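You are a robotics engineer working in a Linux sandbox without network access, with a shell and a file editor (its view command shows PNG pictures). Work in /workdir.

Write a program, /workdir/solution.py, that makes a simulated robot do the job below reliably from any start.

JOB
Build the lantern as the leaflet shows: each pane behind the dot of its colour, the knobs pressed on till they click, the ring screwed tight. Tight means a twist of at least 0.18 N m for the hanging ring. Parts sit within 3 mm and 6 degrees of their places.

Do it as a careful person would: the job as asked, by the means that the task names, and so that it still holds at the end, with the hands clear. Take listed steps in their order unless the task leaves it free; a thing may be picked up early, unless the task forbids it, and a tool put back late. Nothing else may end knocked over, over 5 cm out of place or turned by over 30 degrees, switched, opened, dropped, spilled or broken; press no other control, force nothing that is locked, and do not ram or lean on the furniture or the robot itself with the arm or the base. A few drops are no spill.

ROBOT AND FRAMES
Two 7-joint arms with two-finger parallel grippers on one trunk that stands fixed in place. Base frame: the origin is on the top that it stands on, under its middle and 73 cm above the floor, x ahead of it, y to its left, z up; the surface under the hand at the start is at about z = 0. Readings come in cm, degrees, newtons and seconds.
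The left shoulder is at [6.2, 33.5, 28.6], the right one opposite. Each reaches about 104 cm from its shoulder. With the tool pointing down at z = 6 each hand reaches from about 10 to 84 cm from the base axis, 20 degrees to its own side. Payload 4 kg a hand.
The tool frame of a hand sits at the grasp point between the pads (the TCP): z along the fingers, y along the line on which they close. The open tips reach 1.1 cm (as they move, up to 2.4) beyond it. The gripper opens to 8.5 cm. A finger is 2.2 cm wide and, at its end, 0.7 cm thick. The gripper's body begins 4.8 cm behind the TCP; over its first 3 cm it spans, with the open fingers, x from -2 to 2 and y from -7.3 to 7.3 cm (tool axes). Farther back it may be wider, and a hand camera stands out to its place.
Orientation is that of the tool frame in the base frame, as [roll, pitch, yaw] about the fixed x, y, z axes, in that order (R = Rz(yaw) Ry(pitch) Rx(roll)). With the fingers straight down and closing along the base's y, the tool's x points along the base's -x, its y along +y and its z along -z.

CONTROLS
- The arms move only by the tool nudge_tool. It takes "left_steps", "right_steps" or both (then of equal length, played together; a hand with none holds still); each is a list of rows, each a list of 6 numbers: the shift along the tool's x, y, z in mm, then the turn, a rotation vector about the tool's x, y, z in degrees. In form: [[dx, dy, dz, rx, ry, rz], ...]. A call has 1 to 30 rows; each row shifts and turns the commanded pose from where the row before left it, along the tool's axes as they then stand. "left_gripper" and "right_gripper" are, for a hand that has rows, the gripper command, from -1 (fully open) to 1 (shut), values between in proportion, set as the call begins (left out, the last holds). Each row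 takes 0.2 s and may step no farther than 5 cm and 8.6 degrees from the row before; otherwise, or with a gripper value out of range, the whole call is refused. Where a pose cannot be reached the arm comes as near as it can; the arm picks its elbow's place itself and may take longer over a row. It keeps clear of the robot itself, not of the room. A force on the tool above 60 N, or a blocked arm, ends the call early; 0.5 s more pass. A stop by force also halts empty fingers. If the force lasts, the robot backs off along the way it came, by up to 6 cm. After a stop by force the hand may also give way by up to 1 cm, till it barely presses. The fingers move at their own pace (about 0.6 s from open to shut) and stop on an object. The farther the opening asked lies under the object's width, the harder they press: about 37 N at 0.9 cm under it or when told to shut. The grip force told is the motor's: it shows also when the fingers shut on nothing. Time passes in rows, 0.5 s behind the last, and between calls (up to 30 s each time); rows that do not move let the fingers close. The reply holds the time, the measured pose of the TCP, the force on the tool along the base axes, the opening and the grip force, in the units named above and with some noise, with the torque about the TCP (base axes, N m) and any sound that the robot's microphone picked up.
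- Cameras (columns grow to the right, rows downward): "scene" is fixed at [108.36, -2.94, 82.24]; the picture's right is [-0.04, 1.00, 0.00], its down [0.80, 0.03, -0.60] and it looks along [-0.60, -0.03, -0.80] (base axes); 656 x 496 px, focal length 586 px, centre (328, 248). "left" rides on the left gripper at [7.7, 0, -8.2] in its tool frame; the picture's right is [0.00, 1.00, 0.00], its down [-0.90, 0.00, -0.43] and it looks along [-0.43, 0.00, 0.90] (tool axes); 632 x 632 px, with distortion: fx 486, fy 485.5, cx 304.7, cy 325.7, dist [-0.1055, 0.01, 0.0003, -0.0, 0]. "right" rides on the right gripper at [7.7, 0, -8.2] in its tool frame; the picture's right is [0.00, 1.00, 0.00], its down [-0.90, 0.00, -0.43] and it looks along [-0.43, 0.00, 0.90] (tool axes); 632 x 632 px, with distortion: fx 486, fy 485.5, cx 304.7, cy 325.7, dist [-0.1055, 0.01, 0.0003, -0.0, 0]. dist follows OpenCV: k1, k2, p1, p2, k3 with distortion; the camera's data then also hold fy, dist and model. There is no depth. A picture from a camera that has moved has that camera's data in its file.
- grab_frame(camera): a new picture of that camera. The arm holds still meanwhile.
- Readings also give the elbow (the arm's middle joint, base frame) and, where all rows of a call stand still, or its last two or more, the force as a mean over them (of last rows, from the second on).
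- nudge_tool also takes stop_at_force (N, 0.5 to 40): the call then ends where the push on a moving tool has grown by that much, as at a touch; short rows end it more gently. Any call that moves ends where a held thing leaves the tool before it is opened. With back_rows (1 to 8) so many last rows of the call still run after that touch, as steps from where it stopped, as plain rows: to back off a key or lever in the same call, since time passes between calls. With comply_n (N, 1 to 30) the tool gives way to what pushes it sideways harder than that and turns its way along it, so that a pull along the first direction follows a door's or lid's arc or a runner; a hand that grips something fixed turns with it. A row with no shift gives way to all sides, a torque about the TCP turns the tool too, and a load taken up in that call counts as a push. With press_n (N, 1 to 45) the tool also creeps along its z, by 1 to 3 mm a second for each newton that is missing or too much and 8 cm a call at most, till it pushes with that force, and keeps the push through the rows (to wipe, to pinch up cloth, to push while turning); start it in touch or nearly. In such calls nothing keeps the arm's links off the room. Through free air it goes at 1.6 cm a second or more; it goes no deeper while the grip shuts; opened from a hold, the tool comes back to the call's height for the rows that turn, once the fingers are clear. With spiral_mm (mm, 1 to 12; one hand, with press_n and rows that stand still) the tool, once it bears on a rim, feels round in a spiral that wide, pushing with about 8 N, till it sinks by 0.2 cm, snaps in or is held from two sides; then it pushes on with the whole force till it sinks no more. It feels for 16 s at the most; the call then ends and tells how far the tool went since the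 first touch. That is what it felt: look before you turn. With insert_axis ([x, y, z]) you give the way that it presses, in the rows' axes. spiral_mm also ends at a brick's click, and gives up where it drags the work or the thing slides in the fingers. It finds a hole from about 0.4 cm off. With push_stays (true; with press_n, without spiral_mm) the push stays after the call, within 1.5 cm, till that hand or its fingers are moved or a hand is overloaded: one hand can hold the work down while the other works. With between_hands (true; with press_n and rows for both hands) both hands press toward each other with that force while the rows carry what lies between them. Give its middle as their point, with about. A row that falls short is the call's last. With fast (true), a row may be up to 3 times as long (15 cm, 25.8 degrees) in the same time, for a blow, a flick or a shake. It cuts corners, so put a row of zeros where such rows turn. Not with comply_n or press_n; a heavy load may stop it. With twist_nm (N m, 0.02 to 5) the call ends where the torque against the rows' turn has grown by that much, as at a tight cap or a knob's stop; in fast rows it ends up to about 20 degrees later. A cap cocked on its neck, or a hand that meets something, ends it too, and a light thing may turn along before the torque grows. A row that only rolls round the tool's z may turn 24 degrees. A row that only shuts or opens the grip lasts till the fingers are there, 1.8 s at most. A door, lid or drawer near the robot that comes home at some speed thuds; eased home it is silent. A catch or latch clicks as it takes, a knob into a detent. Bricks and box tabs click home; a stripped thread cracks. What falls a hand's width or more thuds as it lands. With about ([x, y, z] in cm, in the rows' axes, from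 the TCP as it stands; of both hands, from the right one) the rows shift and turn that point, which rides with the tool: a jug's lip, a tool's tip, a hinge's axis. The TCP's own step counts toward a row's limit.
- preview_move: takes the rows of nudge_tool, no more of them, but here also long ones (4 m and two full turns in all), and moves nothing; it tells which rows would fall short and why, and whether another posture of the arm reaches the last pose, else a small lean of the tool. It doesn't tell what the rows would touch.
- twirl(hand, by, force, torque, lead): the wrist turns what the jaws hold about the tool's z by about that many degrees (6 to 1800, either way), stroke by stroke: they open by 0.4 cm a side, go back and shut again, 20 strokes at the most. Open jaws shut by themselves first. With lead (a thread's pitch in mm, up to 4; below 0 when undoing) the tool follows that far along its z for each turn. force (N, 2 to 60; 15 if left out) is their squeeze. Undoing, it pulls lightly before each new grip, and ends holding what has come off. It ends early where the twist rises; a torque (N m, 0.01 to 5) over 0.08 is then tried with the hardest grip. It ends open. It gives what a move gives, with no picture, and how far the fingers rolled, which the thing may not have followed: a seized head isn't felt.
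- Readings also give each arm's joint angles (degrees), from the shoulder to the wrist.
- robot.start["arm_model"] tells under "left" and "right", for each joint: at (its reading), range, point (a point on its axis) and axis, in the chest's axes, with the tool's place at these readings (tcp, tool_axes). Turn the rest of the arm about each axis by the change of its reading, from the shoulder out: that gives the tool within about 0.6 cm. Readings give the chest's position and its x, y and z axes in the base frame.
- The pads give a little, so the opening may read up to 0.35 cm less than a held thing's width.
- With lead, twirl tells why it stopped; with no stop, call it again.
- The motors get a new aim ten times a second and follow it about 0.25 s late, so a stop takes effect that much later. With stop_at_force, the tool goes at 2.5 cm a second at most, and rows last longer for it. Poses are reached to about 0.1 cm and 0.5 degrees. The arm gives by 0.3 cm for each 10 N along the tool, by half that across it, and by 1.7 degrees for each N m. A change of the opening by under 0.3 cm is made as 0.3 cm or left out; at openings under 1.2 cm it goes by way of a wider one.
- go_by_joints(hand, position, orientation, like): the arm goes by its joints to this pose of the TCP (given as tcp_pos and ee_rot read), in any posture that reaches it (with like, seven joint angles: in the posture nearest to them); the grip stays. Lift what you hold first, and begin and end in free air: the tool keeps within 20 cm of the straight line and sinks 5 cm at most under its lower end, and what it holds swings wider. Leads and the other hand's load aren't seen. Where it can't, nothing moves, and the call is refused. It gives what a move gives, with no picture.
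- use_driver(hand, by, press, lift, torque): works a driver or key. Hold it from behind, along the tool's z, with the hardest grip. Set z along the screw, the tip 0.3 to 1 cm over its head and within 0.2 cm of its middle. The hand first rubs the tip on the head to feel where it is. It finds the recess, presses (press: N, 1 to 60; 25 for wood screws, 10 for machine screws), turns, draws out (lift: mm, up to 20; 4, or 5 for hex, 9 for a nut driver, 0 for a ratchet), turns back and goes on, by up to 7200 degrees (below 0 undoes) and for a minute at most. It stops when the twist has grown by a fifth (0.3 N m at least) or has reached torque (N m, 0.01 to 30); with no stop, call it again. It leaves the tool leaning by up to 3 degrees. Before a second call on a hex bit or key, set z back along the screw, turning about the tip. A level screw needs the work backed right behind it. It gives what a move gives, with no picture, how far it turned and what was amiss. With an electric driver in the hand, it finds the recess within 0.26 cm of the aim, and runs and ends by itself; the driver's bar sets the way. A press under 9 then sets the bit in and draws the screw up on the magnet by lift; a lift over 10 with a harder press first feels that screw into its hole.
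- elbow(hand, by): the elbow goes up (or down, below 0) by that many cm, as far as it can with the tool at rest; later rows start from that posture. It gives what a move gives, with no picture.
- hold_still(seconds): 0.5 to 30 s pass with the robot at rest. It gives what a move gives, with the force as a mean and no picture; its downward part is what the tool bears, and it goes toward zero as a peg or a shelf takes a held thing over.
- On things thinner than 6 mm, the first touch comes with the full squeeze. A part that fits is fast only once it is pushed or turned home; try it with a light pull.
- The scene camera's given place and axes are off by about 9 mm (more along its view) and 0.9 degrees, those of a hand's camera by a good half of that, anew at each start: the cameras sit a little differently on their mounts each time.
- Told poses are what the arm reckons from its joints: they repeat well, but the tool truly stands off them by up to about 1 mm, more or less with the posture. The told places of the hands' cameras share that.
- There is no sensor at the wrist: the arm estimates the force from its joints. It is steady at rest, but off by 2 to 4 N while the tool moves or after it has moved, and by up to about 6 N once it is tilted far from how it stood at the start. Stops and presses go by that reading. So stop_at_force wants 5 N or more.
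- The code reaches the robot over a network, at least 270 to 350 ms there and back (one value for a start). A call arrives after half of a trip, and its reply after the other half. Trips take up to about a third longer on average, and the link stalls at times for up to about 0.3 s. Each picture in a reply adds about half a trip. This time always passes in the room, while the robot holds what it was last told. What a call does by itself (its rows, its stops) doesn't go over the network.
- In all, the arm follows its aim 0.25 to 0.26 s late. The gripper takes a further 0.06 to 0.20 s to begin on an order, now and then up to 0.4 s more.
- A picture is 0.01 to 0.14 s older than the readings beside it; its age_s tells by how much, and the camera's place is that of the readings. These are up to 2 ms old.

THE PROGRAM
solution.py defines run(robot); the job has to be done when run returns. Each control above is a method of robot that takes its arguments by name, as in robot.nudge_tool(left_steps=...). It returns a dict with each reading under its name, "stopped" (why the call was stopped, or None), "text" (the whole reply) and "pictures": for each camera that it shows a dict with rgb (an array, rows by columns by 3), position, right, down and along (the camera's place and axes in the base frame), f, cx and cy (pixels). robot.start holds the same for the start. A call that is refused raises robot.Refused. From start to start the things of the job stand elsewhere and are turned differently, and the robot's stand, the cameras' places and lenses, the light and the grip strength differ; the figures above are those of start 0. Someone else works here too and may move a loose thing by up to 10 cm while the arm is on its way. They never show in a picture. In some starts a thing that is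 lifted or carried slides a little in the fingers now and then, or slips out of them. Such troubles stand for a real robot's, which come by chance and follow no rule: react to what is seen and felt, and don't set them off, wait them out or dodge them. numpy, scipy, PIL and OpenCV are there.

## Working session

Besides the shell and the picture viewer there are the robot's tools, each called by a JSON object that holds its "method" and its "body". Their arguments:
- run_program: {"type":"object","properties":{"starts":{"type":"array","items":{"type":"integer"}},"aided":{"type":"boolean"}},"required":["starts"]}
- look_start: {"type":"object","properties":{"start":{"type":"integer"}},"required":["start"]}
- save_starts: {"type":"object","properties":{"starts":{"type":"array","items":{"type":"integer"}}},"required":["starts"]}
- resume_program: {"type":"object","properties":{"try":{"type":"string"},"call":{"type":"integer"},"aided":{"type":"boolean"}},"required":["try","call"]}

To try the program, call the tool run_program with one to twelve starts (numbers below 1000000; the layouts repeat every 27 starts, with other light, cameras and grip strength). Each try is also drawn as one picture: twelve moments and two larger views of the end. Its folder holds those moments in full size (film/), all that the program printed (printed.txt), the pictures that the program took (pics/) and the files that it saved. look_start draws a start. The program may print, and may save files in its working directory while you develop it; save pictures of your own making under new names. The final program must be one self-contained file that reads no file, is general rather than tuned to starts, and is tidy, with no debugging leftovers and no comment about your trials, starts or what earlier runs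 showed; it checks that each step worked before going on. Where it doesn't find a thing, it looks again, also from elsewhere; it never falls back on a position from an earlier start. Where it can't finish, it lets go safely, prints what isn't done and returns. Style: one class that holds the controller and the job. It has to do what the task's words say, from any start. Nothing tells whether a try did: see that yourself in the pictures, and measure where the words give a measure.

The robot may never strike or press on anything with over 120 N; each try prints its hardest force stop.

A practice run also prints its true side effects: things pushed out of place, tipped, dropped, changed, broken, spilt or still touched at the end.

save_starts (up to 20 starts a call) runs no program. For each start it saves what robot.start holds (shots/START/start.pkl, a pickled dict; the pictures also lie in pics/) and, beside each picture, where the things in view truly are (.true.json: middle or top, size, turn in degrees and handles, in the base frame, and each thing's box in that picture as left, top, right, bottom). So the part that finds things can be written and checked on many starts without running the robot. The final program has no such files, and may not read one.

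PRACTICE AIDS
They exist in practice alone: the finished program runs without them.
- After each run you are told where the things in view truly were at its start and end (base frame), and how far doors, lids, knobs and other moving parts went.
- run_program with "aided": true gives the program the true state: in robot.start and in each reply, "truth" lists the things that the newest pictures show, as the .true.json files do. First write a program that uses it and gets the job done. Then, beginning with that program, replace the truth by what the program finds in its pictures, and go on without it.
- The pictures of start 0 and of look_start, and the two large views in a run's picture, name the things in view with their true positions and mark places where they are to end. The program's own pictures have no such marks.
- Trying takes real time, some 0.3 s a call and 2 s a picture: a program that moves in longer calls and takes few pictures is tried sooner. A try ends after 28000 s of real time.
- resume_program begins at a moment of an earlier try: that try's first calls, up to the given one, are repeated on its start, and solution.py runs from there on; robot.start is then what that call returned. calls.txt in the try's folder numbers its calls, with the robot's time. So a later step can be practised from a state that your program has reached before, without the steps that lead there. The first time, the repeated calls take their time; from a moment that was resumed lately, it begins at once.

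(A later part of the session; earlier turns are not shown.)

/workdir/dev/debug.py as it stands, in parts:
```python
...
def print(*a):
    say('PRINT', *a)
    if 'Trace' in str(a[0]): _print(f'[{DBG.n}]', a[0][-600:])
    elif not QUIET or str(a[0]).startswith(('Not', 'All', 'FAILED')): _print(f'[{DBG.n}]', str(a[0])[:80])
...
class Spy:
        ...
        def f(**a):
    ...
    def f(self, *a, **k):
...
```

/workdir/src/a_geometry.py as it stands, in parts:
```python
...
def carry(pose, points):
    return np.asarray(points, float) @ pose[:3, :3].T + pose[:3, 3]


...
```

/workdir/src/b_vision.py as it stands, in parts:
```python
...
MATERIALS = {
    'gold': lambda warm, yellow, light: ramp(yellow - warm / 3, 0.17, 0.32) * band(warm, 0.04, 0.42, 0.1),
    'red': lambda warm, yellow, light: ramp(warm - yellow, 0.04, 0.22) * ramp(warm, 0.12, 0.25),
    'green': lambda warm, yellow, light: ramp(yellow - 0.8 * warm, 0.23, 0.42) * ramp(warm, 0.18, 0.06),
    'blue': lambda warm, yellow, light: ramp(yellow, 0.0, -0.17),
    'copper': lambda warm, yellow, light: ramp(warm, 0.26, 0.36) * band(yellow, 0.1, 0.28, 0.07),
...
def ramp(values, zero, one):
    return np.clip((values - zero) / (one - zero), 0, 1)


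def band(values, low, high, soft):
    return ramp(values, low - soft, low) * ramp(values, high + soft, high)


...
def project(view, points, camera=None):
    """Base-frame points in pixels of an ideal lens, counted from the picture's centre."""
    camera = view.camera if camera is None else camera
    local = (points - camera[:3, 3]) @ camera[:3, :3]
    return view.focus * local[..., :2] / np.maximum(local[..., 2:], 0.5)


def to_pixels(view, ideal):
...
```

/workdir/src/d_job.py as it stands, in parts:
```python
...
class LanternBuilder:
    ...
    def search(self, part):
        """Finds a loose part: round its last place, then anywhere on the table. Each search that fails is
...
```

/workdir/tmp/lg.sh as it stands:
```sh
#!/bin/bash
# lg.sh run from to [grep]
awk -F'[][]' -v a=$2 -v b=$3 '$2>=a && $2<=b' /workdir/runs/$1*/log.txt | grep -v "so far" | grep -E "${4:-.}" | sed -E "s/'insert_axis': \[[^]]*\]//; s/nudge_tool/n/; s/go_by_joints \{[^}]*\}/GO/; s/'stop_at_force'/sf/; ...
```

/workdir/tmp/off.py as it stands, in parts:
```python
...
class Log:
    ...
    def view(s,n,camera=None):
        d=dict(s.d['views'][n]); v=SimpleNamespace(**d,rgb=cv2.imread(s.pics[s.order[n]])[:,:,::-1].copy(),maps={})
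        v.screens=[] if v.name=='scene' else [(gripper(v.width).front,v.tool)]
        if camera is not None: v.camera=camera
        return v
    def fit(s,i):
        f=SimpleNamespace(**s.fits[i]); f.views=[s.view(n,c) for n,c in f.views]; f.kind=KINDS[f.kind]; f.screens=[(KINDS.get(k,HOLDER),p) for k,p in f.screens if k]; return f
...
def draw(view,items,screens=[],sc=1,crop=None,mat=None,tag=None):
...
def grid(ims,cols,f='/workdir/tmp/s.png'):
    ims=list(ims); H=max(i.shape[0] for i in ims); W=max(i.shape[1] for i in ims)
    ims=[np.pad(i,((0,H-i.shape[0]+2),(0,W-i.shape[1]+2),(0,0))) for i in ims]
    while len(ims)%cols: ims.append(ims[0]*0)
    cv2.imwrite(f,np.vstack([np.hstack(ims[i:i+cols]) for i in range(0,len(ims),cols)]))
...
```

{"method": "run_program", "body": {"starts": [1001,1014,1030,1063,1064,1070]}}

```text
start 1001: the program ran to its end; ended at 1230 s after 418 calls; force stops 0; side effects: none; picture: runs/034_start1001/film.png
truly, at the start (base frame, cm): lantern frame middle [47.8, -9.9, 7.6], turned -135.0 degrees; lantern candlestick middle [33.0, 2.6, 1.9], turned 4.0 degrees; drip pan middle [57.8, 11.8, 1.4], turned 90.0 degrees; lantern candle middle [44.8, 13.8, 3.3], turned 163.0 degrees; red lantern pane middle [47.7, -34.5, 6.8], turned 90.0 degrees; yellow lantern pane middle [41.9, -41.5, 6.8], turned 90.0 degrees; green lantern pane middle [53.5, -31.5, 6.8], turned 90.0 degrees; blue lantern pane middle [47.7, -44.5, 6.8], turned 90.0 degrees; red lantern pane middle [36.1, -34.5, 6.8], turned 90.0 degrees; yellow lantern pane middle [53.5, -41.5, 6.8], turned 90.0 degrees; green lantern pane middle [41.9, -31.5, 6.8], turned 90.0 degrees; blue lantern pane middle [36.1, -44.5, 6.8], turned 90.0 degrees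; lantern roof middle [38.8, 33.7, 4.9], turned -52.0 degrees; lantern crown middle [37.6, 17.3, 1.7], turned 123.0 degrees; smoke hood middle [55.6, 31.7, 1.4], turned 174.0 degrees; acorn knob middle [61.3, -29.9, 1.5], turned -144.0 degrees
truly, at the end (base frame, cm): lantern frame middle [47.8, -9.9, 7.6], turned -135.0 degrees; lantern candlestick middle [47.9, -9.9, 5.6], turned -33.0 degrees; drip pan middle [47.9, -9.9, 7.7], turned 174.0 degrees; lantern candle middle [44.8, 13.8, 3.3], turned 163.0 degrees; red lantern pane middle [47.7, -34.5, 6.8], turned 90.0 degrees; yellow lantern pane middle [41.9, -41.5, 6.8], turned 90.0 degrees; green lantern pane middle [53.5, -31.5, 6.8], turned 90.0 degrees; blue lantern pane middle [47.7, -44.5, 6.8], turned 90.0 degrees; red lantern pane middle [36.1, -34.5, 6.8], turned 90.0 degrees; yellow lantern pane middle [53.5, -41.5, 6.8], turned 90.0 degrees; green lantern pane middle [41.9, -31.5, 6.8], turned 90.0 degrees; blue lantern pane middle [36.1, -44.5, 6.8], turned 90.0 degrees; lantern roof middle [47.9, -9.9, 18.1], turned -135.0 degrees; lantern crown middle [47.9, -9.9, 18.8], turned 129.0 degrees; smoke hood middle [47.9, -9.8, 20.8], turned -149.0 degrees; acorn knob middle [61.3, -29.9, 1.5], turned -144.0 degrees
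[135] SPOILED
[239] SPOILED
[329] SPOILED
[371] smoke hood: it does not sit right
[410] All parts are fitted.

start 1014: the program ran to its end; ended at 1193 s after 410 calls; force stops 0; side effects: none; picture: runs/034_start1014/film.png
truly, at the start (base frame, cm): lantern frame middle [46.9, -11.4, 7.6], turned -79.0 degrees; lantern candlestick middle [49.5, 11.2, 4.6], turned 90.0 degrees; drip pan middle [57.8, 11.8, 1.4], turned 90.0 degrees; lantern candle middle [43.0, 11.2, 3.3], turned 90.0 degrees; red lantern pane middle [48.0, -34.4, 6.8], turned 92.0 degrees; yellow lantern pane middle [42.5, -41.6, 6.8], turned 92.0 degrees; green lantern pane middle [53.7, -31.2, 6.8], turned 92.0 degrees; blue lantern pane middle [48.4, -44.4, 6.8], turned 92.0 degrees; red lantern pane middle [36.4, -34.8, 6.8], turned 92.0 degrees; yellow lantern pane middle [54.1, -41.2, 6.8], turned 92.0 degrees; green lantern pane middle [42.1, -31.6, 6.8], turned 92.0 degrees; blue lantern pane middle [36.8, -44.8, 6.8], turned 92.0 degrees; lantern roof middle [43.7, 26.1, 5.0], turned -85.0 degrees; lantern crown middle [57.8, 20.5, 1.7], turned 90.0 degrees; smoke hood middle [58.0, 33.6, 1.4], turned -79.0 degrees; acorn knob middle [59.6, -28.5, 1.9], turned 92.0 degrees
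truly, at the end (base frame, cm): lantern frame middle [46.9, -11.4, 7.6], turned -79.0 degrees; lantern candlestick middle [46.9, -11.4, 5.6], turned 85.0 degrees; lantern candle middle [43.0, 11.2, 3.3], turned 90.0 degrees; red lantern pane middle [48.0, -34.4, 6.8], turned 92.0 degrees; yellow lantern pane middle [42.5, -41.6, 6.8], turned 92.0 degrees; green lantern pane middle [53.7, -31.2, 6.8], turned 92.0 degrees; blue lantern pane middle [48.4, -44.4, 6.8], turned 92.0 degrees; red lantern pane middle [36.4, -34.8, 6.8], turned 92.0 degrees; yellow lantern pane middle [54.1, -41.2, 6.8], turned 92.0 degrees; green lantern pane middle [42.1, -31.6, 6.8], turned 92.0 degrees; blue lantern pane middle [36.8, -44.8, 6.8], turned 92.0 degrees; lantern roof middle [46.9, -11.4, 18.1], turned 101.0 degrees; lantern crown middle [46.9, -11.4, 18.8], turned 77.0 degrees; smoke hood middle [46.9, -11.3, 20.8], turned -66.0 degrees; acorn knob middle [59.6, -28.5, 1.9], turned 92.0 degrees; acorn knob middle [59.8, -34.0, 1.9], turned 92.0 degrees
[117] SPOILED
[172] roof: something is in the way: stopped in row 5 (left hand): the held thing left
[239] SPOILED
[329] SPOILED
[371] smoke hood: it does not sit right
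[409] All parts are fitted.

start 1030: the program ran to its end; ended at 1439 s after 473 calls; force stops 0; side effects: none; picture: runs/034_start1030/film.png
truly, at the start (base frame, cm): lantern frame middle [52.4, -10.0, 7.6], turned 28.0 degrees; lantern candlestick middle [50.5, 9.4, 4.6], turned 153.0 degrees; drip pan middle [60.1, 9.7, 1.4], turned 93.0 degrees; lantern candle middle [45.4, 8.2, 3.3], turned 93.0 degrees; red lantern pane middle [47.7, -34.5, 6.8], turned 90.0 degrees; yellow lantern pane middle [41.9, -41.5, 6.8], turned 90.0 degrees; green lantern pane middle [53.5, -31.5, 6.8], turned 90.0 degrees; blue lantern pane middle [47.7, -44.5, 6.8], turned 90.0 degrees; red lantern pane middle [36.1, -34.5, 6.8], turned 90.0 degrees; yellow lantern pane middle [53.5, -41.5, 6.8], turned 90.0 degrees; green lantern pane middle [41.9, -31.5, 6.8], turned 90.0 degrees; blue lantern pane middle [36.1, -44.5, 6.8], turned 90.0 degrees; lantern roof middle [42.7, 31.7, 4.9], turned -81.0 degrees; lantern crown middle [57.7, 39.3, 0.9], turned -15.0 degrees; smoke hood middle [60.8, 19.7, 1.4], turned 68.0 degrees; acorn knob middle [59.5, -29.0, 1.9], turned 90.0 degrees
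truly, at the end (base frame, cm): lantern frame middle [52.4, -10.0, 7.6], turned 28.0 degrees; lantern candlestick middle [52.4, -10.0, 5.6], turned -105.0 degrees; drip pan middle [52.3, -10.0, 7.7], turned -112.0 degrees; lantern candle middle [45.4, 8.2, 3.3], turned 93.0 degrees; red lantern pane middle [47.7, -34.5, 6.8], turned 90.0 degrees; yellow lantern pane middle [41.9, -41.5, 6.8], turned 90.0 degrees; green lantern pane middle [53.5, -31.5, 6.8], turned 90.0 degrees; blue lantern pane middle [47.7, -44.5, 6.8], turned 90.0 degrees; red lantern pane middle [36.1, -34.5, 6.8], turned 90.0 degrees; yellow lantern pane middle [53.5, -41.5, 6.8], turned 90.0 degrees; green lantern pane middle [41.9, -31.5, 6.8], turned 90.0 degrees; blue lantern pane middle [36.1, -44.5, 6.8], turned 90.0 degrees; lantern roof middle [52.5, -10.0, 18.1], turned 28.0 degrees; lantern crown middle [52.5, -10.0, 18.8], turned 51.0 degrees; smoke hood middle [52.5, -10.0, 20.8], turned -143.0 degrees; acorn knob middle [59.5, -29.0, 1.9], turned 90.0 degrees
[114] SPOILED
[222] SPOILED
[317] SPOILED
[341] smoke hood: it is not where it was seen before
[364] smoke hood: it is not where it was seen before
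[382] smoke hood: it is not where it was seen before
[427] smoke hood: it does not sit right
[466] All parts are fitted.

start 1063: the program ran to its end; ended at 1107 s after 395 calls; force stops 0; side effects: none; picture: runs/034_start1063/film.png
truly, at the start (base frame, cm): lantern frame middle [48.9, 6.5, 7.6], turned 51.0 degrees; lantern candlestick middle [32.7, 11.5, 4.6], turned -127.0 degrees; drip pan middle [39.6, 20.9, 1.4], turned 135.0 degrees; lantern candle middle [27.9, 13.2, 3.3], turned -129.0 degrees; red lantern pane middle [65.2, -19.0, 6.8], turned 135.0 degrees; yellow lantern pane middle [66.0, -28.0, 6.8], turned 135.0 degrees; green lantern pane middle [67.2, -12.7, 6.8], turned 135.0 degrees; blue lantern pane middle [72.3, -26.0, 6.8], turned 135.0 degrees; red lantern pane middle [57.0, -27.2, 6.8], turned 135.0 degrees; yellow lantern pane middle [74.2, -19.8, 6.8], turned 135.0 degrees; green lantern pane middle [59.0, -20.9, 6.8], turned 135.0 degrees; blue lantern pane middle [64.1, -34.2, 6.8], turned 135.0 degrees; lantern roof middle [15.3, 18.7, 5.0], turned 162.0 degrees; lantern crown middle [31.7, 25.3, 1.7], turned 148.0 degrees; smoke hood middle [20.1, 40.4, 0.6], turned -136.0 degrees; acorn knob middle [69.6, -6.7, 1.9], turned 135.0 degrees
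truly, at the end (base frame, cm): lantern frame middle [48.9, 6.5, 7.6], turned 51.0 degrees; lantern candlestick middle [48.9, 6.5, 5.6], turned -180.0 degrees; lantern candle middle [27.9, 13.2, 3.3], turned -129.0 degrees; red lantern pane middle [65.2, -19.0, 6.8], turned 135.0 degrees; yellow lantern pane middle [66.0, -28.0, 6.8], turned 135.0 degrees; green lantern pane middle [67.2, -12.7, 6.8], turned 135.0 degrees; blue lantern pane middle [72.3, -26.0, 6.8], turned 135.0 degrees; red lantern pane middle [57.0, -27.2, 6.8], turned 135.0 degrees; yellow lantern pane middle [74.2, -19.8, 6.8], turned 135.0 degrees; green lantern pane middle [59.0, -20.9, 6.8], turned 135.0 degrees; blue lantern pane middle [64.1, -34.2, 6.8], turned 135.0 degrees; lantern roof middle [49.0, 6.5, 18.1], turned -129.0 degrees; lantern crown middle [49.0, 6.6, 18.8], turned 170.0 degrees; smoke hood middle [49.1, 6.5, 20.8], turned 83.0 degrees; acorn knob middle [69.6, -6.7, 1.9], turned 135.0 degrees; acorn knob middle [74.3, -8.8, 1.5], turned 142.0 degrees
[118] SPOILED
[219] SPOILED
[310] SPOILED
[352] smoke hood: it does not sit right
[391] All parts are fitted.

start 1064: the program ran to its end; ended at 1135 s after 403 calls; force stops 0; side effects: none; picture: runs/034_start1064/film.png
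truly, at the start (base frame, cm): lantern frame middle [48.6, -1.0, 7.6], turned -19.0 degrees; lantern candlestick middle [32.8, 18.3, 4.6], turned 56.0 degrees; drip pan middle [41.5, 19.4, 1.4], turned 131.0 degrees; lantern candle middle [30.7, 9.2, 3.3], turned 131.0 degrees; red lantern pane middle [65.2, -19.0, 6.8], turned 135.0 degrees; yellow lantern pane middle [66.0, -28.0, 6.8], turned 135.0 degrees; green lantern pane middle [67.2, -12.7, 6.8], turned 135.0 degrees; blue lantern pane middle [72.3, -26.0, 6.8], turned 135.0 degrees; red lantern pane middle [57.0, -27.2, 6.8], turned 135.0 degrees; yellow lantern pane middle [74.2, -19.8, 6.8], turned 135.0 degrees; green lantern pane middle [59.0, -20.9, 6.8], turned 135.0 degrees; blue lantern pane middle [64.1, -34.2, 6.8], turned 135.0 degrees; lantern roof middle [18.5, 14.4, 5.0], turned -140.0 degrees; lantern crown middle [21.9, 40.5, 0.9], turned 95.0 degrees; smoke hood middle [27.0, 26.7, 1.4], turned 19.0 degrees; acorn knob middle [70.2, -5.3, 1.5], turned -159.0 degrees
truly, at the end (base frame, cm): lantern frame middle [48.6, -1.0, 7.6], turned -19.0 degrees; lantern candlestick middle [48.6, -0.9, 5.6], turned -37.0 degrees; lantern candle middle [30.7, 9.2, 3.3], turned 131.0 degrees; red lantern pane middle [65.2, -19.0, 6.8], turned 135.0 degrees; yellow lantern pane middle [66.0, -28.0, 6.8], turned 135.0 degrees; green lantern pane middle [67.2, -12.7, 6.8], turned 135.0 degrees; blue lantern pane middle [72.3, -26.0, 6.8], turned 135.0 degrees; red lantern pane middle [57.0, -27.2, 6.8], turned 135.0 degrees; yellow lantern pane middle [74.2, -19.8, 6.8], turned 135.0 degrees; green lantern pane middle [59.0, -20.9, 6.8], turned 135.0 degrees; blue lantern pane middle [64.1, -34.2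, 6.8], turned 135.0 degrees; lantern roof middle [48.6, -1.0, 18.1], turned -19.0 degrees; lantern crown middle [48.7, -1.0, 18.8], turned -90.0 degrees; smoke hood middle [48.6, -1.0, 20.8], turned 170.0 degrees; acorn knob middle [70.2, -5.3, 1.5], turned -159.0 degrees; acorn knob middle [73.5, -10.6, 1.9], turned 135.0 degrees
[71] candlestick: it is not where it was seen before
[134] SPOILED
[235] SPOILED
[326] SPOILED
[354] smoke hood: something is in the way: stopped in row 6 (right hand): the held thi
[397] All parts are fitted.

start 1070: the program ran to its end; ended at 1306 s after 435 calls; force stops 0; side effects: none; picture: runs/034_start1070/film.png
truly, at the start (base frame, cm): lantern frame middle [45.9, -5.5, 7.6], turned -146.0 degrees; lantern candlestick middle [36.5, 13.3, 4.6], turned 96.0 degrees; drip pan middle [39.6, 20.9, 1.4], turned 135.0 degrees; lantern candle middle [30.3, 6.4, 3.3], turned -72.0 degrees; red lantern pane middle [65.2, -19.0, 6.8], turned 135.0 degrees; yellow lantern pane middle [66.0, -28.0, 6.8], turned 135.0 degrees; green lantern pane middle [67.2, -12.7, 6.8], turned 135.0 degrees; blue lantern pane middle [72.3, -26.0, 6.8], turned 135.0 degrees; red lantern pane middle [57.0, -27.2, 6.8], turned 135.0 degrees; yellow lantern pane middle [74.2, -19.8, 6.8], turned 135.0 degrees; green lantern pane middle [59.0, -20.9, 6.8], turned 135.0 degrees; blue lantern pane middle [64.1, -34.2, 6.8], turned 135.0 degrees; lantern roof middle [17.2, 21.3, 5.0], turned 137.0 degrees; lantern crown middle [31.3, 26.0, 1.7], turned -168.0 degrees; smoke hood middle [20.2, 40.2, 0.6], turned 66.0 degrees; acorn knob middle [69.6, -6.7, 1.9], turned 135.0 degrees
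truly, at the end (base frame, cm): lantern frame middle [45.9, -5.5, 7.6], turned -146.0 degrees; lantern candlestick middle [46.0, -5.5, 5.6], turned -158.0 degrees; drip pan middle [46.0, -5.5, 7.7], turned 86.0 degrees; lantern candle middle [30.2, 6.4, 3.3], turned -71.0 degrees; red lantern pane middle [65.2, -19.0, 6.8], turned 135.0 degrees; yellow lantern pane middle [66.0, -28.0, 6.8], turned 135.0 degrees; green lantern pane middle [67.2, -12.7, 6.8], turned 135.0 degrees; blue lantern pane middle [72.3, -26.0, 6.8], turned 135.0 degrees; red lantern pane middle [57.0, -27.2, 6.8], turned 135.0 degrees; yellow lantern pane middle [74.2, -19.8, 6.8], turned 135.0 degrees; green lantern pane middle [59.0, -20.9, 6.8], turned 135.0 degrees; blue lantern pane middle [64.1, -34.2, 6.8], turned 135.0 degrees; lantern roof middle [46.0, -5.5, 18.1], turned -56.0 degrees; lantern crown middle [46.0, -5.4, 18.8], turned 19.0 degrees; smoke hood middle [46.1, -5.5, 20.8], turned 30.0 degrees; acorn knob middle [69.6, -6.7, 1.9], turned 135.0 degrees
[120] SPOILED
[191] roof: the lantern is nowhere to be seen
[258] SPOILED
[349] SPOILED
[385] smoke hood: it has slipped out of the fingers
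[390] smoke hood: it does not sit right
[430] All parts are fitted.
```

```bash
cd /workdir; for s in 1001 1014 1030 1063 1064 1070; do echo == $s; W=140 tmp/lg.sh 034_start$s 100 500 "= spot|= sits (drip|crown|smoke)|= hand_over"; done; python3 - <<'E'
exec(open('/workdir/tmp/off.py').read())
ims=[]
for s in (1001,1014,1030,1063,1064,1070):
    L=Log(f'034_start{s}')
    for name in ('drip pan','crown','smoke hood'):
        i=max(i for i,f in enumerate(L.fits) if f['kind']==name); f=L.fit(i)
        ims.append(draw(f.views[-1],[(f.kind,f.out)],f.screens,sc=210,crop='auto',tag=s))
grid(ims,6)
E
```

```text
== 1001
[127] = hand_over width 5.6 hold [-0.04 0. 2.18] 
[143] = spot drip pan True (61.32 -19.06 0.89 tilt 178.2 yaw 4.4 ax -22) q 0.97 
[166] = hand_over width 5.6 hold [-0.01 -0. 2.18] 
[180] = sits drip pan True (47.93 -9.88 7.06 tilt 0.4 yaw 22.6 ax 132) q 0.77 views 1 off [0.07 0.02 0.04] 
[230] = hand_over width 4.2 hold [0. 0. 2.45] 
[252] = spot crown True (61.20 -19.08 1.66 tilt 178.6 yaw 11.8 ax -2) q 0.97 
[280] = hand_over width 4.2 hold [0. 0. 2.4] 
[294] = sits crown True (48.04 -9.89 17.73 tilt 0.4 yaw 18.6 ax 112) q 0.59 views 1 off [0.08 0.02 0.01] 
[321] = hand_over width 4.96 hold [ 0.04 -0. 2.15] 
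[342] = spot smoke hood True (61.18 -19.16 0.53 tilt 2.8 yaw -0.7 ax 92) q 0.79 
[371] = sits smoke hood False (48.01 -9.84 20.76 tilt 3.7 yaw 97.9 ax -71) q 0.63 views 2 off [0.04 0.01 0.65] 
[396] = hand_over width 5.0 hold [-0.02 -0. 2.12] 
[408] = sits smoke hood True (47.89 -9.96 20.10 tilt 2.6 yaw -110.7 ax 78) q 0.89 views 1 off [-0.06 -0.05 0.02] 
== 1014
[109] = hand_over width 5.4 hold [-0.01 0. 2.19] 
[125] = spot drip pan True (61.06 -18.79 0.84 tilt 179.5 yaw -10.7 ax -114) q 0.98 
[149] = hand_over width 5.56 hold [-0.03 0. 2.19] 
[159] = sits drip pan True (46.84 -11.50 7.10 tilt 0.4 yaw 32.8 ax 50) q 0.69 views 1 off [-0.07 -0.1 0.07] 
[180] = spot roof True (43.52 26.10 0.75 tilt 0.0 yaw 1.4 ax -56) q 0.84 
[231] = hand_over width 4.28 hold [0.02 0. 2.45] 
[252] = spot crown True (60.95 -18.83 1.67 tilt 179.0 yaw 18.7 ax -8) q 0.97 
[280] = hand_over width 4.2 hold [0.01 0. 2.39] 
[291] = sits crown True (46.73 -11.46 17.76 tilt 3.3 yaw 33.2 ax 50) q 0.56 views 1 off [-0.06 -0.13 0.04] 
[321] = hand_over width 5.12 hold [-0.03 -0. 2.21] 
[342] = spot smoke hood True (61.10 -18.85 0.49 tilt 2.0 yaw -1.2 ax 75) q 0.91 
[371] = sits smoke hood False (46.79 -11.33 20.63 tilt 2.0 yaw 2.1 ax -121) q 0.70 views 2 off [0.02 0.04 0.55] 
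[396] = hand_over width 5.19 hold [0.03 0. 2.18] 
[407] = sits smoke hood True (46.83 -11.31 20.12 tilt 2.3 yaw 167.8 ax -17) q 0.93 views 1 off [0. 0.03 0.02] 
== 1030
[107] = hand_over width 5.59 hold [-0.01 0. 2.18] 
[123] = spot drip pan True (26.99 25.15 0.81 tilt 179.3 yaw -0.2 ax 24) q 0.98 
[148] = hand_over width 5.59 hold [0.01 0. 2.19] 
[159] = sits drip pan True (52.43 -9.97 7.08 tilt 0.3 yaw 94.7 ax -163) q 0.66 views 1 off [-0.02 -0. 0.04] 
[212] = hand_over width 4.17 hold [-0.02 0. 2.44] 
[236] = spot crown True (27.08 24.79 1.63 tilt 179.4 yaw 8.5 ax -54) q 0.97 
[263] = hand_over width 4.23 hold [-0.01 0. 2.38] 
[276] = sits crown True (52.53 -9.89 17.75 tilt 1.1 yaw 79.2 ax 145) q 0.75 views 1 off [0.07 0.04 0.01] 
[309] = hand_over width 5.2 hold [0.01 0. 2.15] 
[331] = spot smoke hood True (26.95 25.16 0.54 tilt 0.9 yaw 1.6 ax -96) q 0.79 
[354] = spot smoke hood True (26.93 25.16 0.49 tilt 1.0 yaw 1.6 ax -101) q 0.83 
[377] = spot smoke hood True (26.94 25.16 0.54 tilt 0.5 yaw 1.8 ax 1) q 0.77 
[395] = spot smoke hood True (26.94 25.16 0.55 tilt 0.8 yaw 2.2 ax 40) q 0.77 
[427] = sits smoke hood False (52.49 -9.82 20.70 tilt 1.3 yaw 97.6 ax -125) q 0.76 views 2 off [0.04 0.1 0.56] 
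[453] = hand_over width 5.17 hold [-0.02 0. 2.17] 
[464] = sits smoke hood True (52.49 -9.84 20.13 tilt 3.3 yaw -83.4 ax -76) q 0.84 views 1 off [0.01 0.07 0.02] 
== 1063
[111] = hand_over width 5.4 hold [0.01 0. 2.15] 
[126] = spot drip pan True (47.35 -12.16 0.92 tilt 178.6 yaw -1.6 ax 4) q 0.98 
[150] = hand_over width 5.56 hold [-0.01 -0. 2.14] 
[161] = sits drip pan True (48.96 6.52 7.05 tilt 0.5 yaw -62.3 ax 44) q 0.72 views 1 off [ 0.06 -0.01 0.03] 
[211] = hand_over width 4.16 hold [-0. 0. 2.4] 
[232] = spot crown True (47.18 -12.11 1.71 tilt 179.3 yaw -2.2 ax 61) q 0.97 
[259] = hand_over width 4.28 hold [0.05 0. 2.39] 
[276] = sits crown True (48.96 6.59 17.86 tilt 0.6 yaw -130.0 ax 4) q 0.82 views 2 off [-0.01 0.07 0.1 ] 
[302] = hand_over width 5.01 hold [0.06 0. 2.2 ] 
[323] = spot smoke hood True (47.32 -11.97 0.60 tilt 1.0 yaw 2.3 ax -147) q 0.79 
[352] = sits smoke hood False (48.96 6.61 20.62 tilt 2.0 yaw 28.2 ax -149) q 0.84 views 2 off [ 0.07 -0.01 0.5 ] 
[378] = hand_over width 4.97 hold [-0.1 0. 2.18] 
[389] = sits smoke hood True (48.90 6.69 20.09 tilt 2.7 yaw 119.8 ax -44) q 0.80 views 1 off [0.03 0.1 0.02] 
== 1064
[126] = hand_over width 5.55 hold [-0.04 -0. 2.23] 
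[142] = spot drip pan True (46.04 -16.81 0.95 tilt 179.1 yaw 4.6 ax 51) q 0.98 
[166] = hand_over width 5.39 hold [-0.04 0. 2.25] 
[177] = sits drip pan True (48.60 -0.89 7.07 tilt 0.1 yaw 2.6 ax -141) q 0.71 views 1 off [0.02 0. 0.07] 
[227] = hand_over width 4.28 hold [ 0.03 -0. 2.47] 
[248] = spot crown True (45.92 -16.85 1.73 tilt 178.9 yaw 9.9 ax 73) q 0.97 
[277] = hand_over width 4.28 hold [ 0.02 -0. 2.38] 
[290] = sits crown True (48.72 -0.95 17.75 tilt 1.5 yaw 28.9 ax -149) q 0.74 views 1 off [0.13 0.03 0.01] 
[318] = hand_over width 5.21 hold [ 0. -0. 2.22] 
[339] = spot smoke hood True (45.95 -16.85 0.61 tilt 0.7 yaw 0.4 ax -170) q 0.90 
[367] = spot smoke hood True (40.71 -14.24 0.19 tilt 1.7 yaw 0.9 ax 132) q 0.94 
[396] = sits smoke hood True (48.55 -0.99 20.37 tilt 0.8 yaw 50.9 ax 123) q 0.79 views 2 off [ 0.03 -0.02 0.23] 
== 1070
[111] = hand_over width 5.41 hold [0.01 0. 2.2 ] 
[129] = spot drip pan True (47.55 12.07 0.94 tilt 179.8 yaw 2.2 ax -42) q 0.98 
[156] = hand_over width 5.6 hold [ 0.04 -0. 2.16] 
[167] = sits drip pan True (46.00 -5.46 7.05 tilt 0.3 yaw 145.2 ax -37) q 0.67 views 1 off [ 0.04 -0.01 0.04] 
[250] = hand_over width 4.29 hold [-0.05 0. 2.44] 
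[272] = spot crown True (49.55 12.84 1.71 tilt 179.5 yaw 1.3 ax -33) q 0.98 
[299] = hand_over width 4.32 hold [-0.04 0. 2.39] 
[311] = sits crown True (45.98 -5.37 17.73 tilt 2.0 yaw 77.8 ax -109) q 0.80 views 1 off [0.07 0.14 0.02] 
[339] = hand_over width 5.2 hold [ 0.01 -0. 2.14] 
[363] = spot smoke hood True (48.04 12.05 0.66 tilt 1.6 yaw 0.6 ax -105) q 0.81 
[390] = sits smoke hood False (46.01 -5.51 20.60 tilt 2.6 yaw -25.2 ax 99) q 0.64 views 2 off [ 0.06 -0.03 0.4 ] 
[416] = hand_over width 5.15 hold [ 0.01 -0. 2.17] 
[428] = sits smoke hood True (46.04 -5.57 20.15 tilt 2.0 yaw 56.5 ax 58) q 0.89 views 1 off [ 0.04 -0.07 0.03] 
```

View /workdir/tmp/s.png

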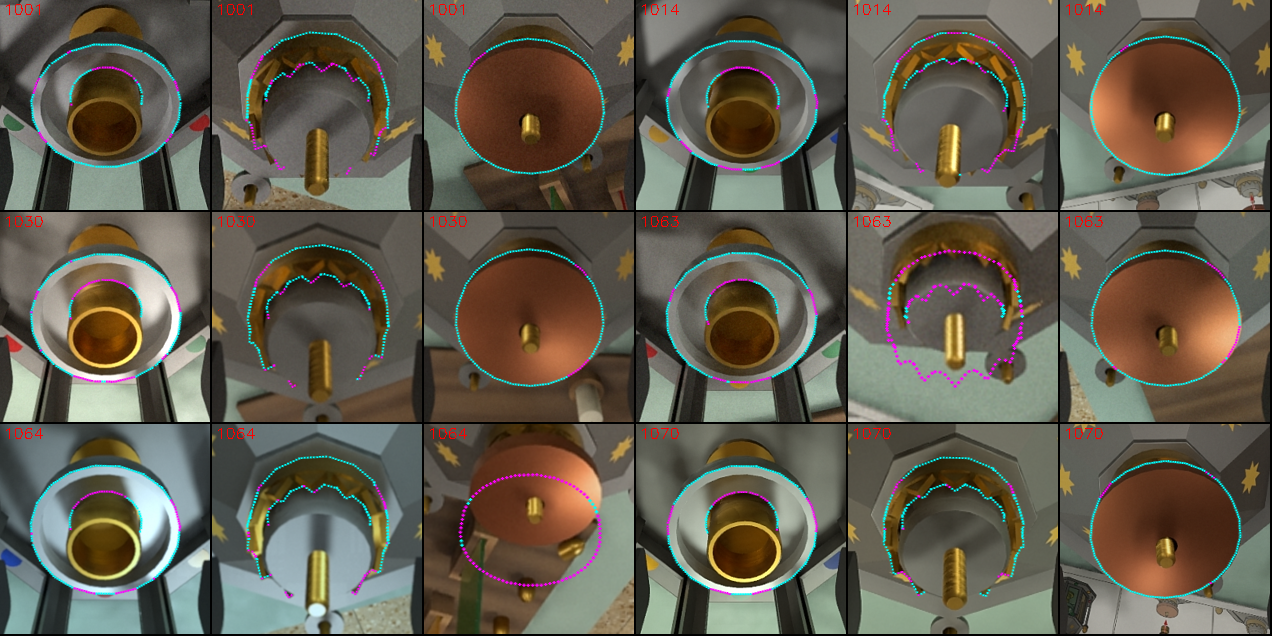

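```bash
cd /workdir; for s in 1001 1014 1030 1063 1064 1070; do echo == $s; W=140 tmp/lg.sh 034_start$s 335 500 "= slide_on|= take"; done; echo; W=150 tmp/lg.sh 034_start1030 332 341;  W=150 tmp/lg.sh 034_start1070 168 193; W=150 tmp/lg.sh 034_start1070 364 386;  W=150 tmp/lg.sh 034_start1064 340 354
```

```text
== 1001
[356] = take smoke hood width 5.0 hold [0.03 0. 2.08] 
[364] = slide_on smoke hood short [-0.04 0. 0.69] 
[381] = take smoke hood width 5.2 hold [-0.01 0. 1.39] 
[405] = slide_on smoke hood short [0.05 0.02 0.32] 
== 1014
[356] = take smoke hood width 5.19 hold [-0.08 -0. 2.21] 
[364] = slide_on smoke hood short [0.03 0.03 0.74] 
[381] = take smoke hood width 4.96 hold [0.02 0. 1.41] 
[404] = slide_on smoke hood short [-0.02 0.01 0.27] 
== 1030
[412] = take smoke hood width 4.91 hold [0.08 0. 2.21] 
[420] = slide_on smoke hood short [0.04 0.03 0.71] 
[438] = take smoke hood width 5.08 hold [0.11 0. 1.37] 
[461] = slide_on smoke hood short [ 0.04 -0.03 0.23] 
== 1063
[337] = take smoke hood width 5.01 hold [-0.02 0. 2.24] 
[345] = slide_on smoke hood short [0.07 0.02 0.49] 
[363] = take smoke hood width 5.2 hold [-0.02 0. 1.36] 
[386] = slide_on smoke hood short [ 0.07 -0.04 0.33] 
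== 1064
[353] = take smoke hood width 5.15 hold [-0.05 0. 2.19] 
[381] = take smoke hood width 5.15 hold [-0.02 -0. 2.2 ] 
[389] = slide_on smoke hood short [0.04 0.02 0.38] 
== 1070
[347] = slide_on smoke hood short [ 0.12 -0.01 0.59] 
[377] = take smoke hood width 4.96 hold [-0.11 -0. 2.15] 
[401] = take smoke hood width 5.12 hold [-0. -0. 1.4] 
[425] = slide_on smoke hood short [0.02 0.01 0.26] 

[336] fit#409 smoke hood v[336] q 0.62 d [-0.02 -0.02 -0. ] [ 0. -0. -0.5] -> (26.93 25.14 0.53 tilt 1.0 yaw 1.1 ax -96)
[336] fit#410 smoke hood v[336] q 0.32 d [ 0.02 0.12 -0.01] [ 0. -0. -1.1] -> (26.95 25.25 0.79 tilt 0.0 yaw 0.0 ax -100)
[341] fit#411 smoke hood v[336 341] q 0.36 d [-0.05 0.05 0.19] [-1.9 -4.5 0.1] -> (26.88 25.19 0.72 tilt 4.7 yaw 1.8 ax 169)
[341] fit#412 smoke hood v[336 341] q 0.34 d [ 0.16 -0.04 -0.1 ] [-0. -0. -0.6] -> (26.99 25.16 0.70 tilt 0.0 yaw 1.2 ax 156)
[341] PRINT smoke hood: it is not where it was seen before
[341] = let_go 
[341] CHECKPOINT smoke hood
[172] fit#327 roof v[172] q 0.86 d [-0. -0.02 -0.02] [-0.2 0.2 -0.4] -> (17.11 21.32 0.77 tilt 0.3 yaw 47.2 ax 56)
[172] fit#328 roof v[172] q 0.85 d [-0. -0. -0.04] [-0. 0. -0.] -> (17.12 21.33 0.76 tilt 0.0 yaw 47.2 ax 50)
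[176] fit#329 roof v[172 176] q 0.66 d [-0.09 -0.03 0.06] [-0.9 -0.4 0.1] -> (17.03 21.30 0.81 tilt 0.9 yaw 47.3 ax 115)
[176] fit#330 roof v[172 176] q 0.65 d [0. 0. 0.02] [-0. -0. 0.2] -> (17.02 21.33 0.82 tilt 0.0 yaw 47.5 ax 110)
[179] = clasp roof width 3.2 hold [2.71 0.01 6.01] 
[180] = take roof width 3.2 hold [2.71 0.01 6.01] 
[183] fit#331 roof v[183] q 0.49 d [-0. 0.07 0. ] [-0.3 -0. -0.2] -> (45.78 -5.41 21.15 tilt 0.4 yaw -56.2 ax 21)
[183] fit#332 roof v[183] q 0.56 d [-0.03 0. 0.02] [-0. 0.5 -0. ] -> (45.81 -5.39 21.15 tilt 0.9 yaw -56.2 ax 28)
[183] fit#333 frame v[183] q 0.00 d [0. 0. 0.] [0. 0. 0.] -> (45.86 -5.49 0.00 tilt 0.0 yaw 33.5 ax 0)
[185] fit#334 frame v[185] q 0.00 d [0. 0. 0.] [0. 0. 0.] -> (45.86 -5.49 0.00 tilt 0.0 yaw 33.5 ax 0)
[187] fit#335 frame v[187] q 0.00 d [0. 0. 0.] [0. 0. 0.] -> (45.86 -5.49 0.00 tilt 0.0 yaw 33.5 ax 0)
[189] fit#336 frame v[189] q 0.00 d [0. 0. 0.] [0. 0. 0.] -> (45.86 -5.49 0.00 tilt 0.0 yaw 33.5 ax 0)
[191] fit#337 frame v[191] q 0.00 d [0. 0. 0.] [0. 0. 0.] -> (45.86 -5.49 0.00 tilt 0.0 yaw 33.5 ax 0)
[191] PRINT roof: the lantern is nowhere to be seen
[368] fit#427 smoke hood v[368] q 0.67 d [ 0. 0.01 -0. ] [ 0. -0. -0.1] -> (48.04 12.06 0.65 tilt 1.6 yaw 0.5 ax -106)
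[368] fit#428 smoke hood v[368] q 0.42 d [ 0.06 0.04 -0.01] [ 0. -0. 1.2] -> (48.10 12.08 0.79 tilt 0.0 yaw 1.7 ax -154)
[373] fit#429 smoke hood v[368 373] q 0.65 d [0.06 0.03 0.08] [ 3.1 2.2 -2. ] -> (48.10 12.09 0.74 tilt 4.9 yaw -1.3 ax -71)
[373] fit#430 smoke hood v[368 373] q 0.28 d [-0.03 0.09 -0.05] [0. 0. 0.4] -> (48.08 12.13 0.75 tilt 0.0 yaw -0.9 ax -61)
[376] = clasp smoke hood width 4.96 hold [-0.11 -0. 2.15] 
[377] = take smoke hood width 4.96 hold [-0.11 -0. 2.15] 
[380] fit#431 smoke hood v[380] q 0.15 d [0. 0.02 0. ] [-0. -0. -0.] -> (44.67 -11.39 28.28 tilt 0.0 yaw -25.8 ax -64)
[380] fit#432 smoke hood v[380] q 0.80 d [-0.09 0.04 0.45] [ 0. -4.6 -0. ] -> (44.70 -11.49 27.83 tilt 4.6 yaw -25.8 ax 78)
[380] fit#433 lantern v[380] q 0.79 d [0.08 0.04 0.02] [-0. -0. -0.4] -> (45.96 -5.49 0.02 tilt 0.0 yaw 33.0 ax 97)
[383] fit#434 smoke hood v[383] q 0.78 d [-0. -0.05 -0. ] [ 0.1 -0. 0.3] -> (45.94 -5.50 23.25 tilt 0.1 yaw -26.6 ax 32)
[383] fit#435 smoke hood v[383] q 0.92 d [-0.09 0.01 0.05] [ 0. -0.4 0. ] -> (45.92 -5.59 23.20 tilt 0.5 yaw -26.6 ax 64)
[383] fit#436 lantern v[380 383] q 0.78 d [-0.07 0.03 0.02] [0.1 0.2 0.1] -> (45.89 -5.46 0.02 tilt 0.2 yaw 33.0 ax -17)
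[384] = aim 
[385] n {sf: 7.0} t 1164.0 [45.89 -5.61 23.64] [179.7 -4.5 78.3] F [-1.2 0.0 4.5] T [-0.23 -0.12 -0.01] w 4.24 stopped in row 11 (left hand): FORCE
[385] PRINT smoke hood: it has slipped out of the fingers
[385] = let_go 
[385] CHECKPOINT smoke hood
[344] fit#442 smoke hood v[344] q 0.82 d [-0.02 -0.01 -0. ] [0. 0. 0.9] -> (45.93 -16.86 0.61 tilt 0.7 yaw 1.4 ax -168)
[344] fit#443 smoke hood v[344] q 0.71 d [-0.08 0.03 -0. ] [0. 0. 0.8] -> (45.85 -16.83 0.80 tilt 0.0 yaw 2.1 ax -28)
[349] fit#444 smoke hood v[344 349] q 0.74 d [0. 0.04 0.11] [-3.8 1.7 0.8] -> (45.93 -16.82 0.72 tilt 3.8 yaw 1.2 ax 74)
[349] fit#445 smoke hood v[344 349] q 0.42 d [-0.02 -0.05 -0.05] [-0. 0. 0.1] -> (45.92 -16.84 0.75 tilt 0.0 yaw 1.3 ax 83)
[352] = clasp smoke hood width 5.15 hold [-0.05 0. 2.19] 
[353] = take smoke hood width 5.15 hold [-0.05 0. 2.19] 
[354] n {} t 1019.9 [45.98 -16.51 15.74] [180.0 -3.7 -105.0] F [0.7 -0.4 -0.4] T [0.05 -0.03 0.08] w 4.25 stopped in row 6 (right hand): the held thin
[354] TEXT heard: thud
[354] PRINT smoke hood: something is in the way: stopped in row 6 (right hand): the held thing left the tool; the commanded pose is now the measured o
[354] = let_go 
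[354] CHECKPOINT smoke hood
```

```bash
cd /workdir; python3 - <<'E'
exec(open('/workdir/tmp/off.py').read())
ims=[];im2=[]
for s,ns in ((1030,(281,286,336,341)),(1070,(368,373)),(1064,(393,396))):
    L=Log(f'034_start{s}')
    for n in ns:
        c=[i for i,f in enumerate(L.fits) if f['kind']=='smoke hood' and any(abs(v[0]-n)<=1 for v in f['views'])]
        if not c: print(s,n,sorted(L.d['views'])[-40:]); continue
        i=max(c,key=lambda i:(len(L.fits[i]['views']),L.fits[i]['q'])); f=L.fit(i); v=min(f.views,key=lambda v:abs(v.n-n))
        ims.append(draw(v,[(f.kind,f.out)],f.screens,sc=320,crop='auto',tag=f'{s} {n} {f.out[2,3]:.2f}'))
        ims.append(draw(v,[(f.kind,f.out)],f.screens,sc=320,crop='auto',mat='copper'))
grid(ims,4)
E
```

```text
1030 281 [253, 257, 268, 271, 276, 283, 289, 298, 302, 313, 323, 327, 331, 336, 341, 346, 350, 354, 359, 364, 369, 373, 377, 382, 387, 391, 395, 402, 408, 415, 418, 425, 427, 431, 434, 443, 447, 456, 459, 464]
1030 286 [253, 257, 268, 271, 276, 283, 289, 298, 302, 313, 323, 327, 331, 336, 341, 346, 350, 354, 359, 364, 369, 373, 377, 382, 387, 391, 395, 402, 408, 415, 418, 425, 427, 431, 434, 443, 447, 456, 459, 464]
```

View /workdir/tmp/s.png

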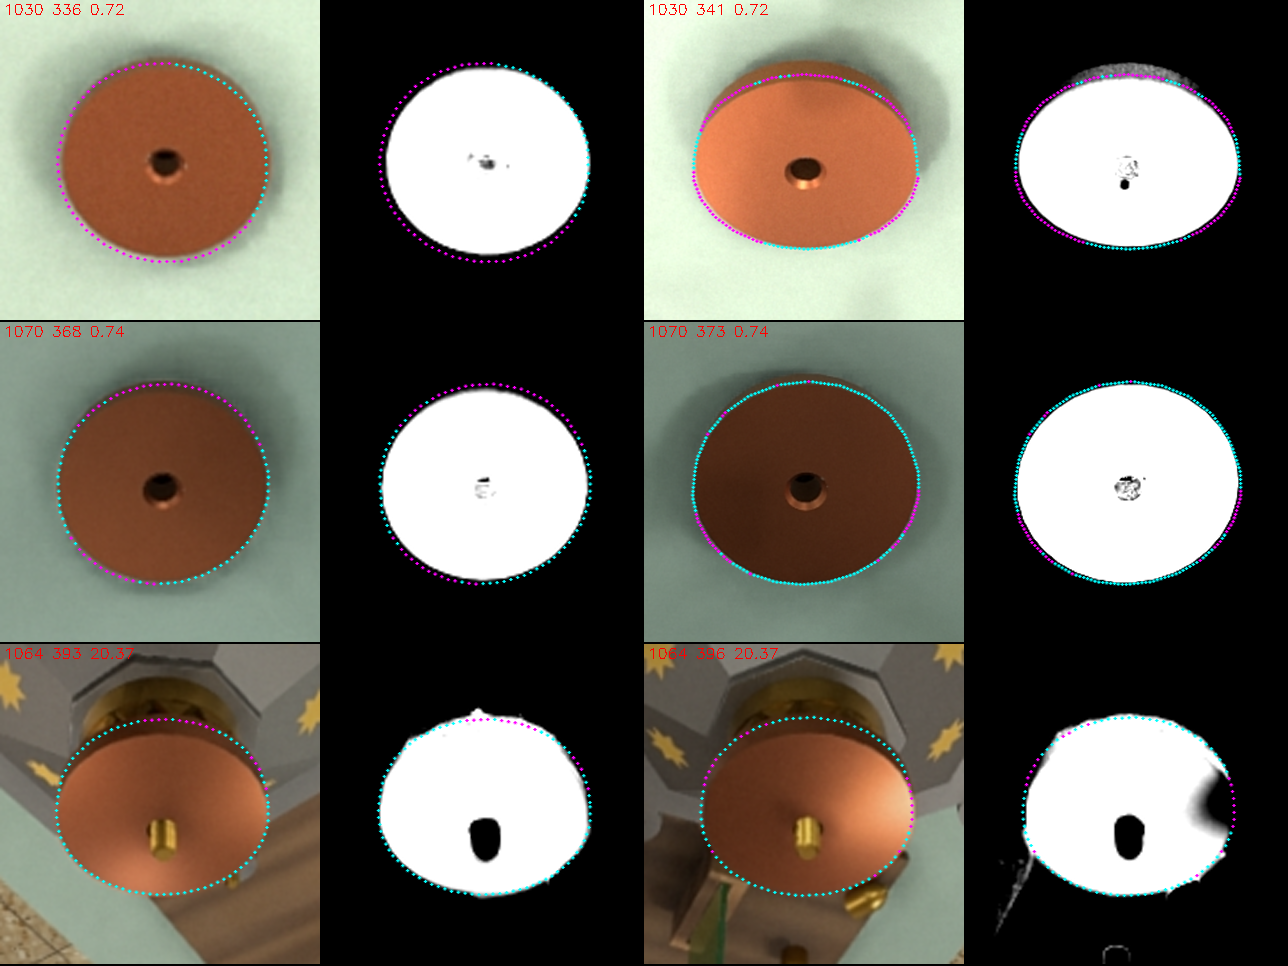

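```bash
cd /workdir; python3 - <<'E'
import glob,re,numpy as np
for name in ('drip pan','roof','crown','smoke hood'):
    sh=[];z2=[]
    for f in sorted(glob.glob('runs/02[0-9]*/log.txt')+glob.glob('runs/032*/log.txt')):
        for l in open(f):
            if f'= slide_on {name} ' in l: sh.append(float(re.search(r'short \[(.*?)\]',l).group(1).split()[2]))
            if f'= sits {name} ' in l and 'views 2' in l: z2.append(float(re.search(r'off \[(.*?)\]',l).group(1).split()[2]))
    print(name,len(sh),np.percentile(sh,[0,5,25,50,75,95,100]).round(2),sorted(z2))
E
```

```text
drip pan 58 [-0.08 -0.04  0.    0.02  0.04  0.09  0.31] []
roof 58 [-0.18 -0.12 -0.07 -0.03  0.01  0.06  1.23] []
crown 56 [0.12 0.14 0.18 0.21 0.26 0.3  0.35] [0.2]
smoke hood 56 [-0.04  0.09  0.12  0.2   0.25  0.35  0.43] [0.14, 0.16, 0.17]
```

```bash
cd /workdir; cat > tmp/t41.py <<'E'
exec(open('/workdir/tmp/off.py').read())
alts={'old':MATERIALS['copper'],
'a':lambda warm,yellow,light: ramp(warm+yellow/2,0.37,0.46)*band(yellow,0.1,0.33,0.06)*ramp(warm,0.2,0.27),
'b':lambda warm,yellow,light: ramp(warm,0.26,0.36)*band(yellow,0.1,0.34,0.07),
'c':lambda warm,yellow,light: ramp(warm,0.25,0.33)*band(yellow,0.1,0.34,0.07)}
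L=Log('034_start1030'); v=L.view(341); f=L.fit(411)
px=to_pixels(v,project(v,carry(f.out,[[0,0,0]]))); 
r,g,b=cv2.split(cv2.GaussianBlur(v.rgb.astype(np.float32),(5,5),1)*v.gain); top=np.maximum(np.maximum(r,g),b)+.04
x,y=px[0].astype(int)
for dx in (0,40):
  print([(yy-y,round(float(((r-g)/top)[yy,x+dx]),2),round(float(((g-b)/top)[yy,x+dx]),2)) for yy in range(y-62,y-25,4)])
res={k:[] for k in alts}
for run in sorted(glob.glob('runs/026*')+glob.glob('runs/032*')+glob.glob('runs/034*')):
    try: L=Log(run[5:])
    except Exception: continue
    if not L.pics: continue
    c=[i for i,f in enumerate(L.fits) if f['kind']=='smoke hood' and len(f['views'])<=2 and f['q']>0.3 and (f['slack'][2]==0.5 or f['slack'][2]==0.05 or f['slack'][0]==0.002)]
    for i in c:
        f=L.fit(i)
        for k,m in alts.items():
            MATERIALS['copper']=m
            for v in f.views: v.maps={}
            p,q=fit(f.views,f.kind,f.pose,f.slack,f.screens,f.hinge,f.reach); res[k].append((q,p[2,3],f.slack[0],len(f.views)))
for k,r in res.items():
    r=np.array(r)
    for nm,sel in (('table',(r[:,2]==1)&(r[:,1]<5)),('held',r[:,2]==0.002),('seat1',r[:,2]==0.2),('seat2',r[:,2]==0.3)):
        print(k,nm,sel.sum(),np.percentile(r[sel,0],[0,10,25,50,75]).round(2))
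E
timeout 550 python3 tmp/t41.py
```

```text
[(np.int64(-62), 0.3, 0.28), (np.int64(-58), 0.31, 0.27), (np.int64(-54), 0.38, 0.22), (np.int64(-50), 0.4, 0.2), (np.int64(-46), 0.4, 0.21), (np.int64(-42), 0.4, 0.2), (np.int64(-38), 0.41, 0.21), (np.int64(-34), 0.4, 0.2), (np.int64(-30), 0.4, 0.21), (np.int64(-26), 0.4, 0.21)]
[(np.int64(-62), -0.07, 0.13), (np.int64(-58), 0.24, 0.24), (np.int64(-54), 0.29, 0.26), (np.int64(-50), 0.3, 0.26), (np.int64(-46), 0.36, 0.22), (np.int64(-42), 0.41, 0.2), (np.int64(-38), 0.4, 0.21), (np.int64(-34), 0.4, 0.21), (np.int64(-30), 0.4, 0.21), (np.int64(-26), 0.4, 0.21)]
old table 43 [0.36 0.65 0.7  0.83 0.93]
old held 67 [0.36 0.45 0.58 0.68 0.74]
old seat1 28 [0.69 0.79 0.84 0.88 0.9 ]
old seat2 28 [0.62 0.63 0.63 0.72 0.77]
a table 43 [0.49 0.65 0.7  0.82 0.93]
a held 67 [0.3  0.42 0.51 0.63 0.7 ]
a seat1 28 [0.58 0.74 0.79 0.84 0.87]
a seat2 28 [0.13 0.56 0.6  0.65 0.69]
b table 43 [0.36 0.65 0.7  0.83 0.93]
b held 67 [0.36 0.45 0.58 0.67 0.74]
b seat1 28 [0.68 0.78 0.81 0.87 0.89]
b seat2 28 [0.56 0.6  0.62 0.66 0.71]
c table 43 [0.56 0.72 0.77 0.85 0.92]
c held 67 [0.39 0.49 0.58 0.7  0.77]
c seat1 28 [0.72 0.77 0.82 0.88 0.9 ]
c seat2 28 [0.53 0.61 0.65 0.66 0.69]
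```

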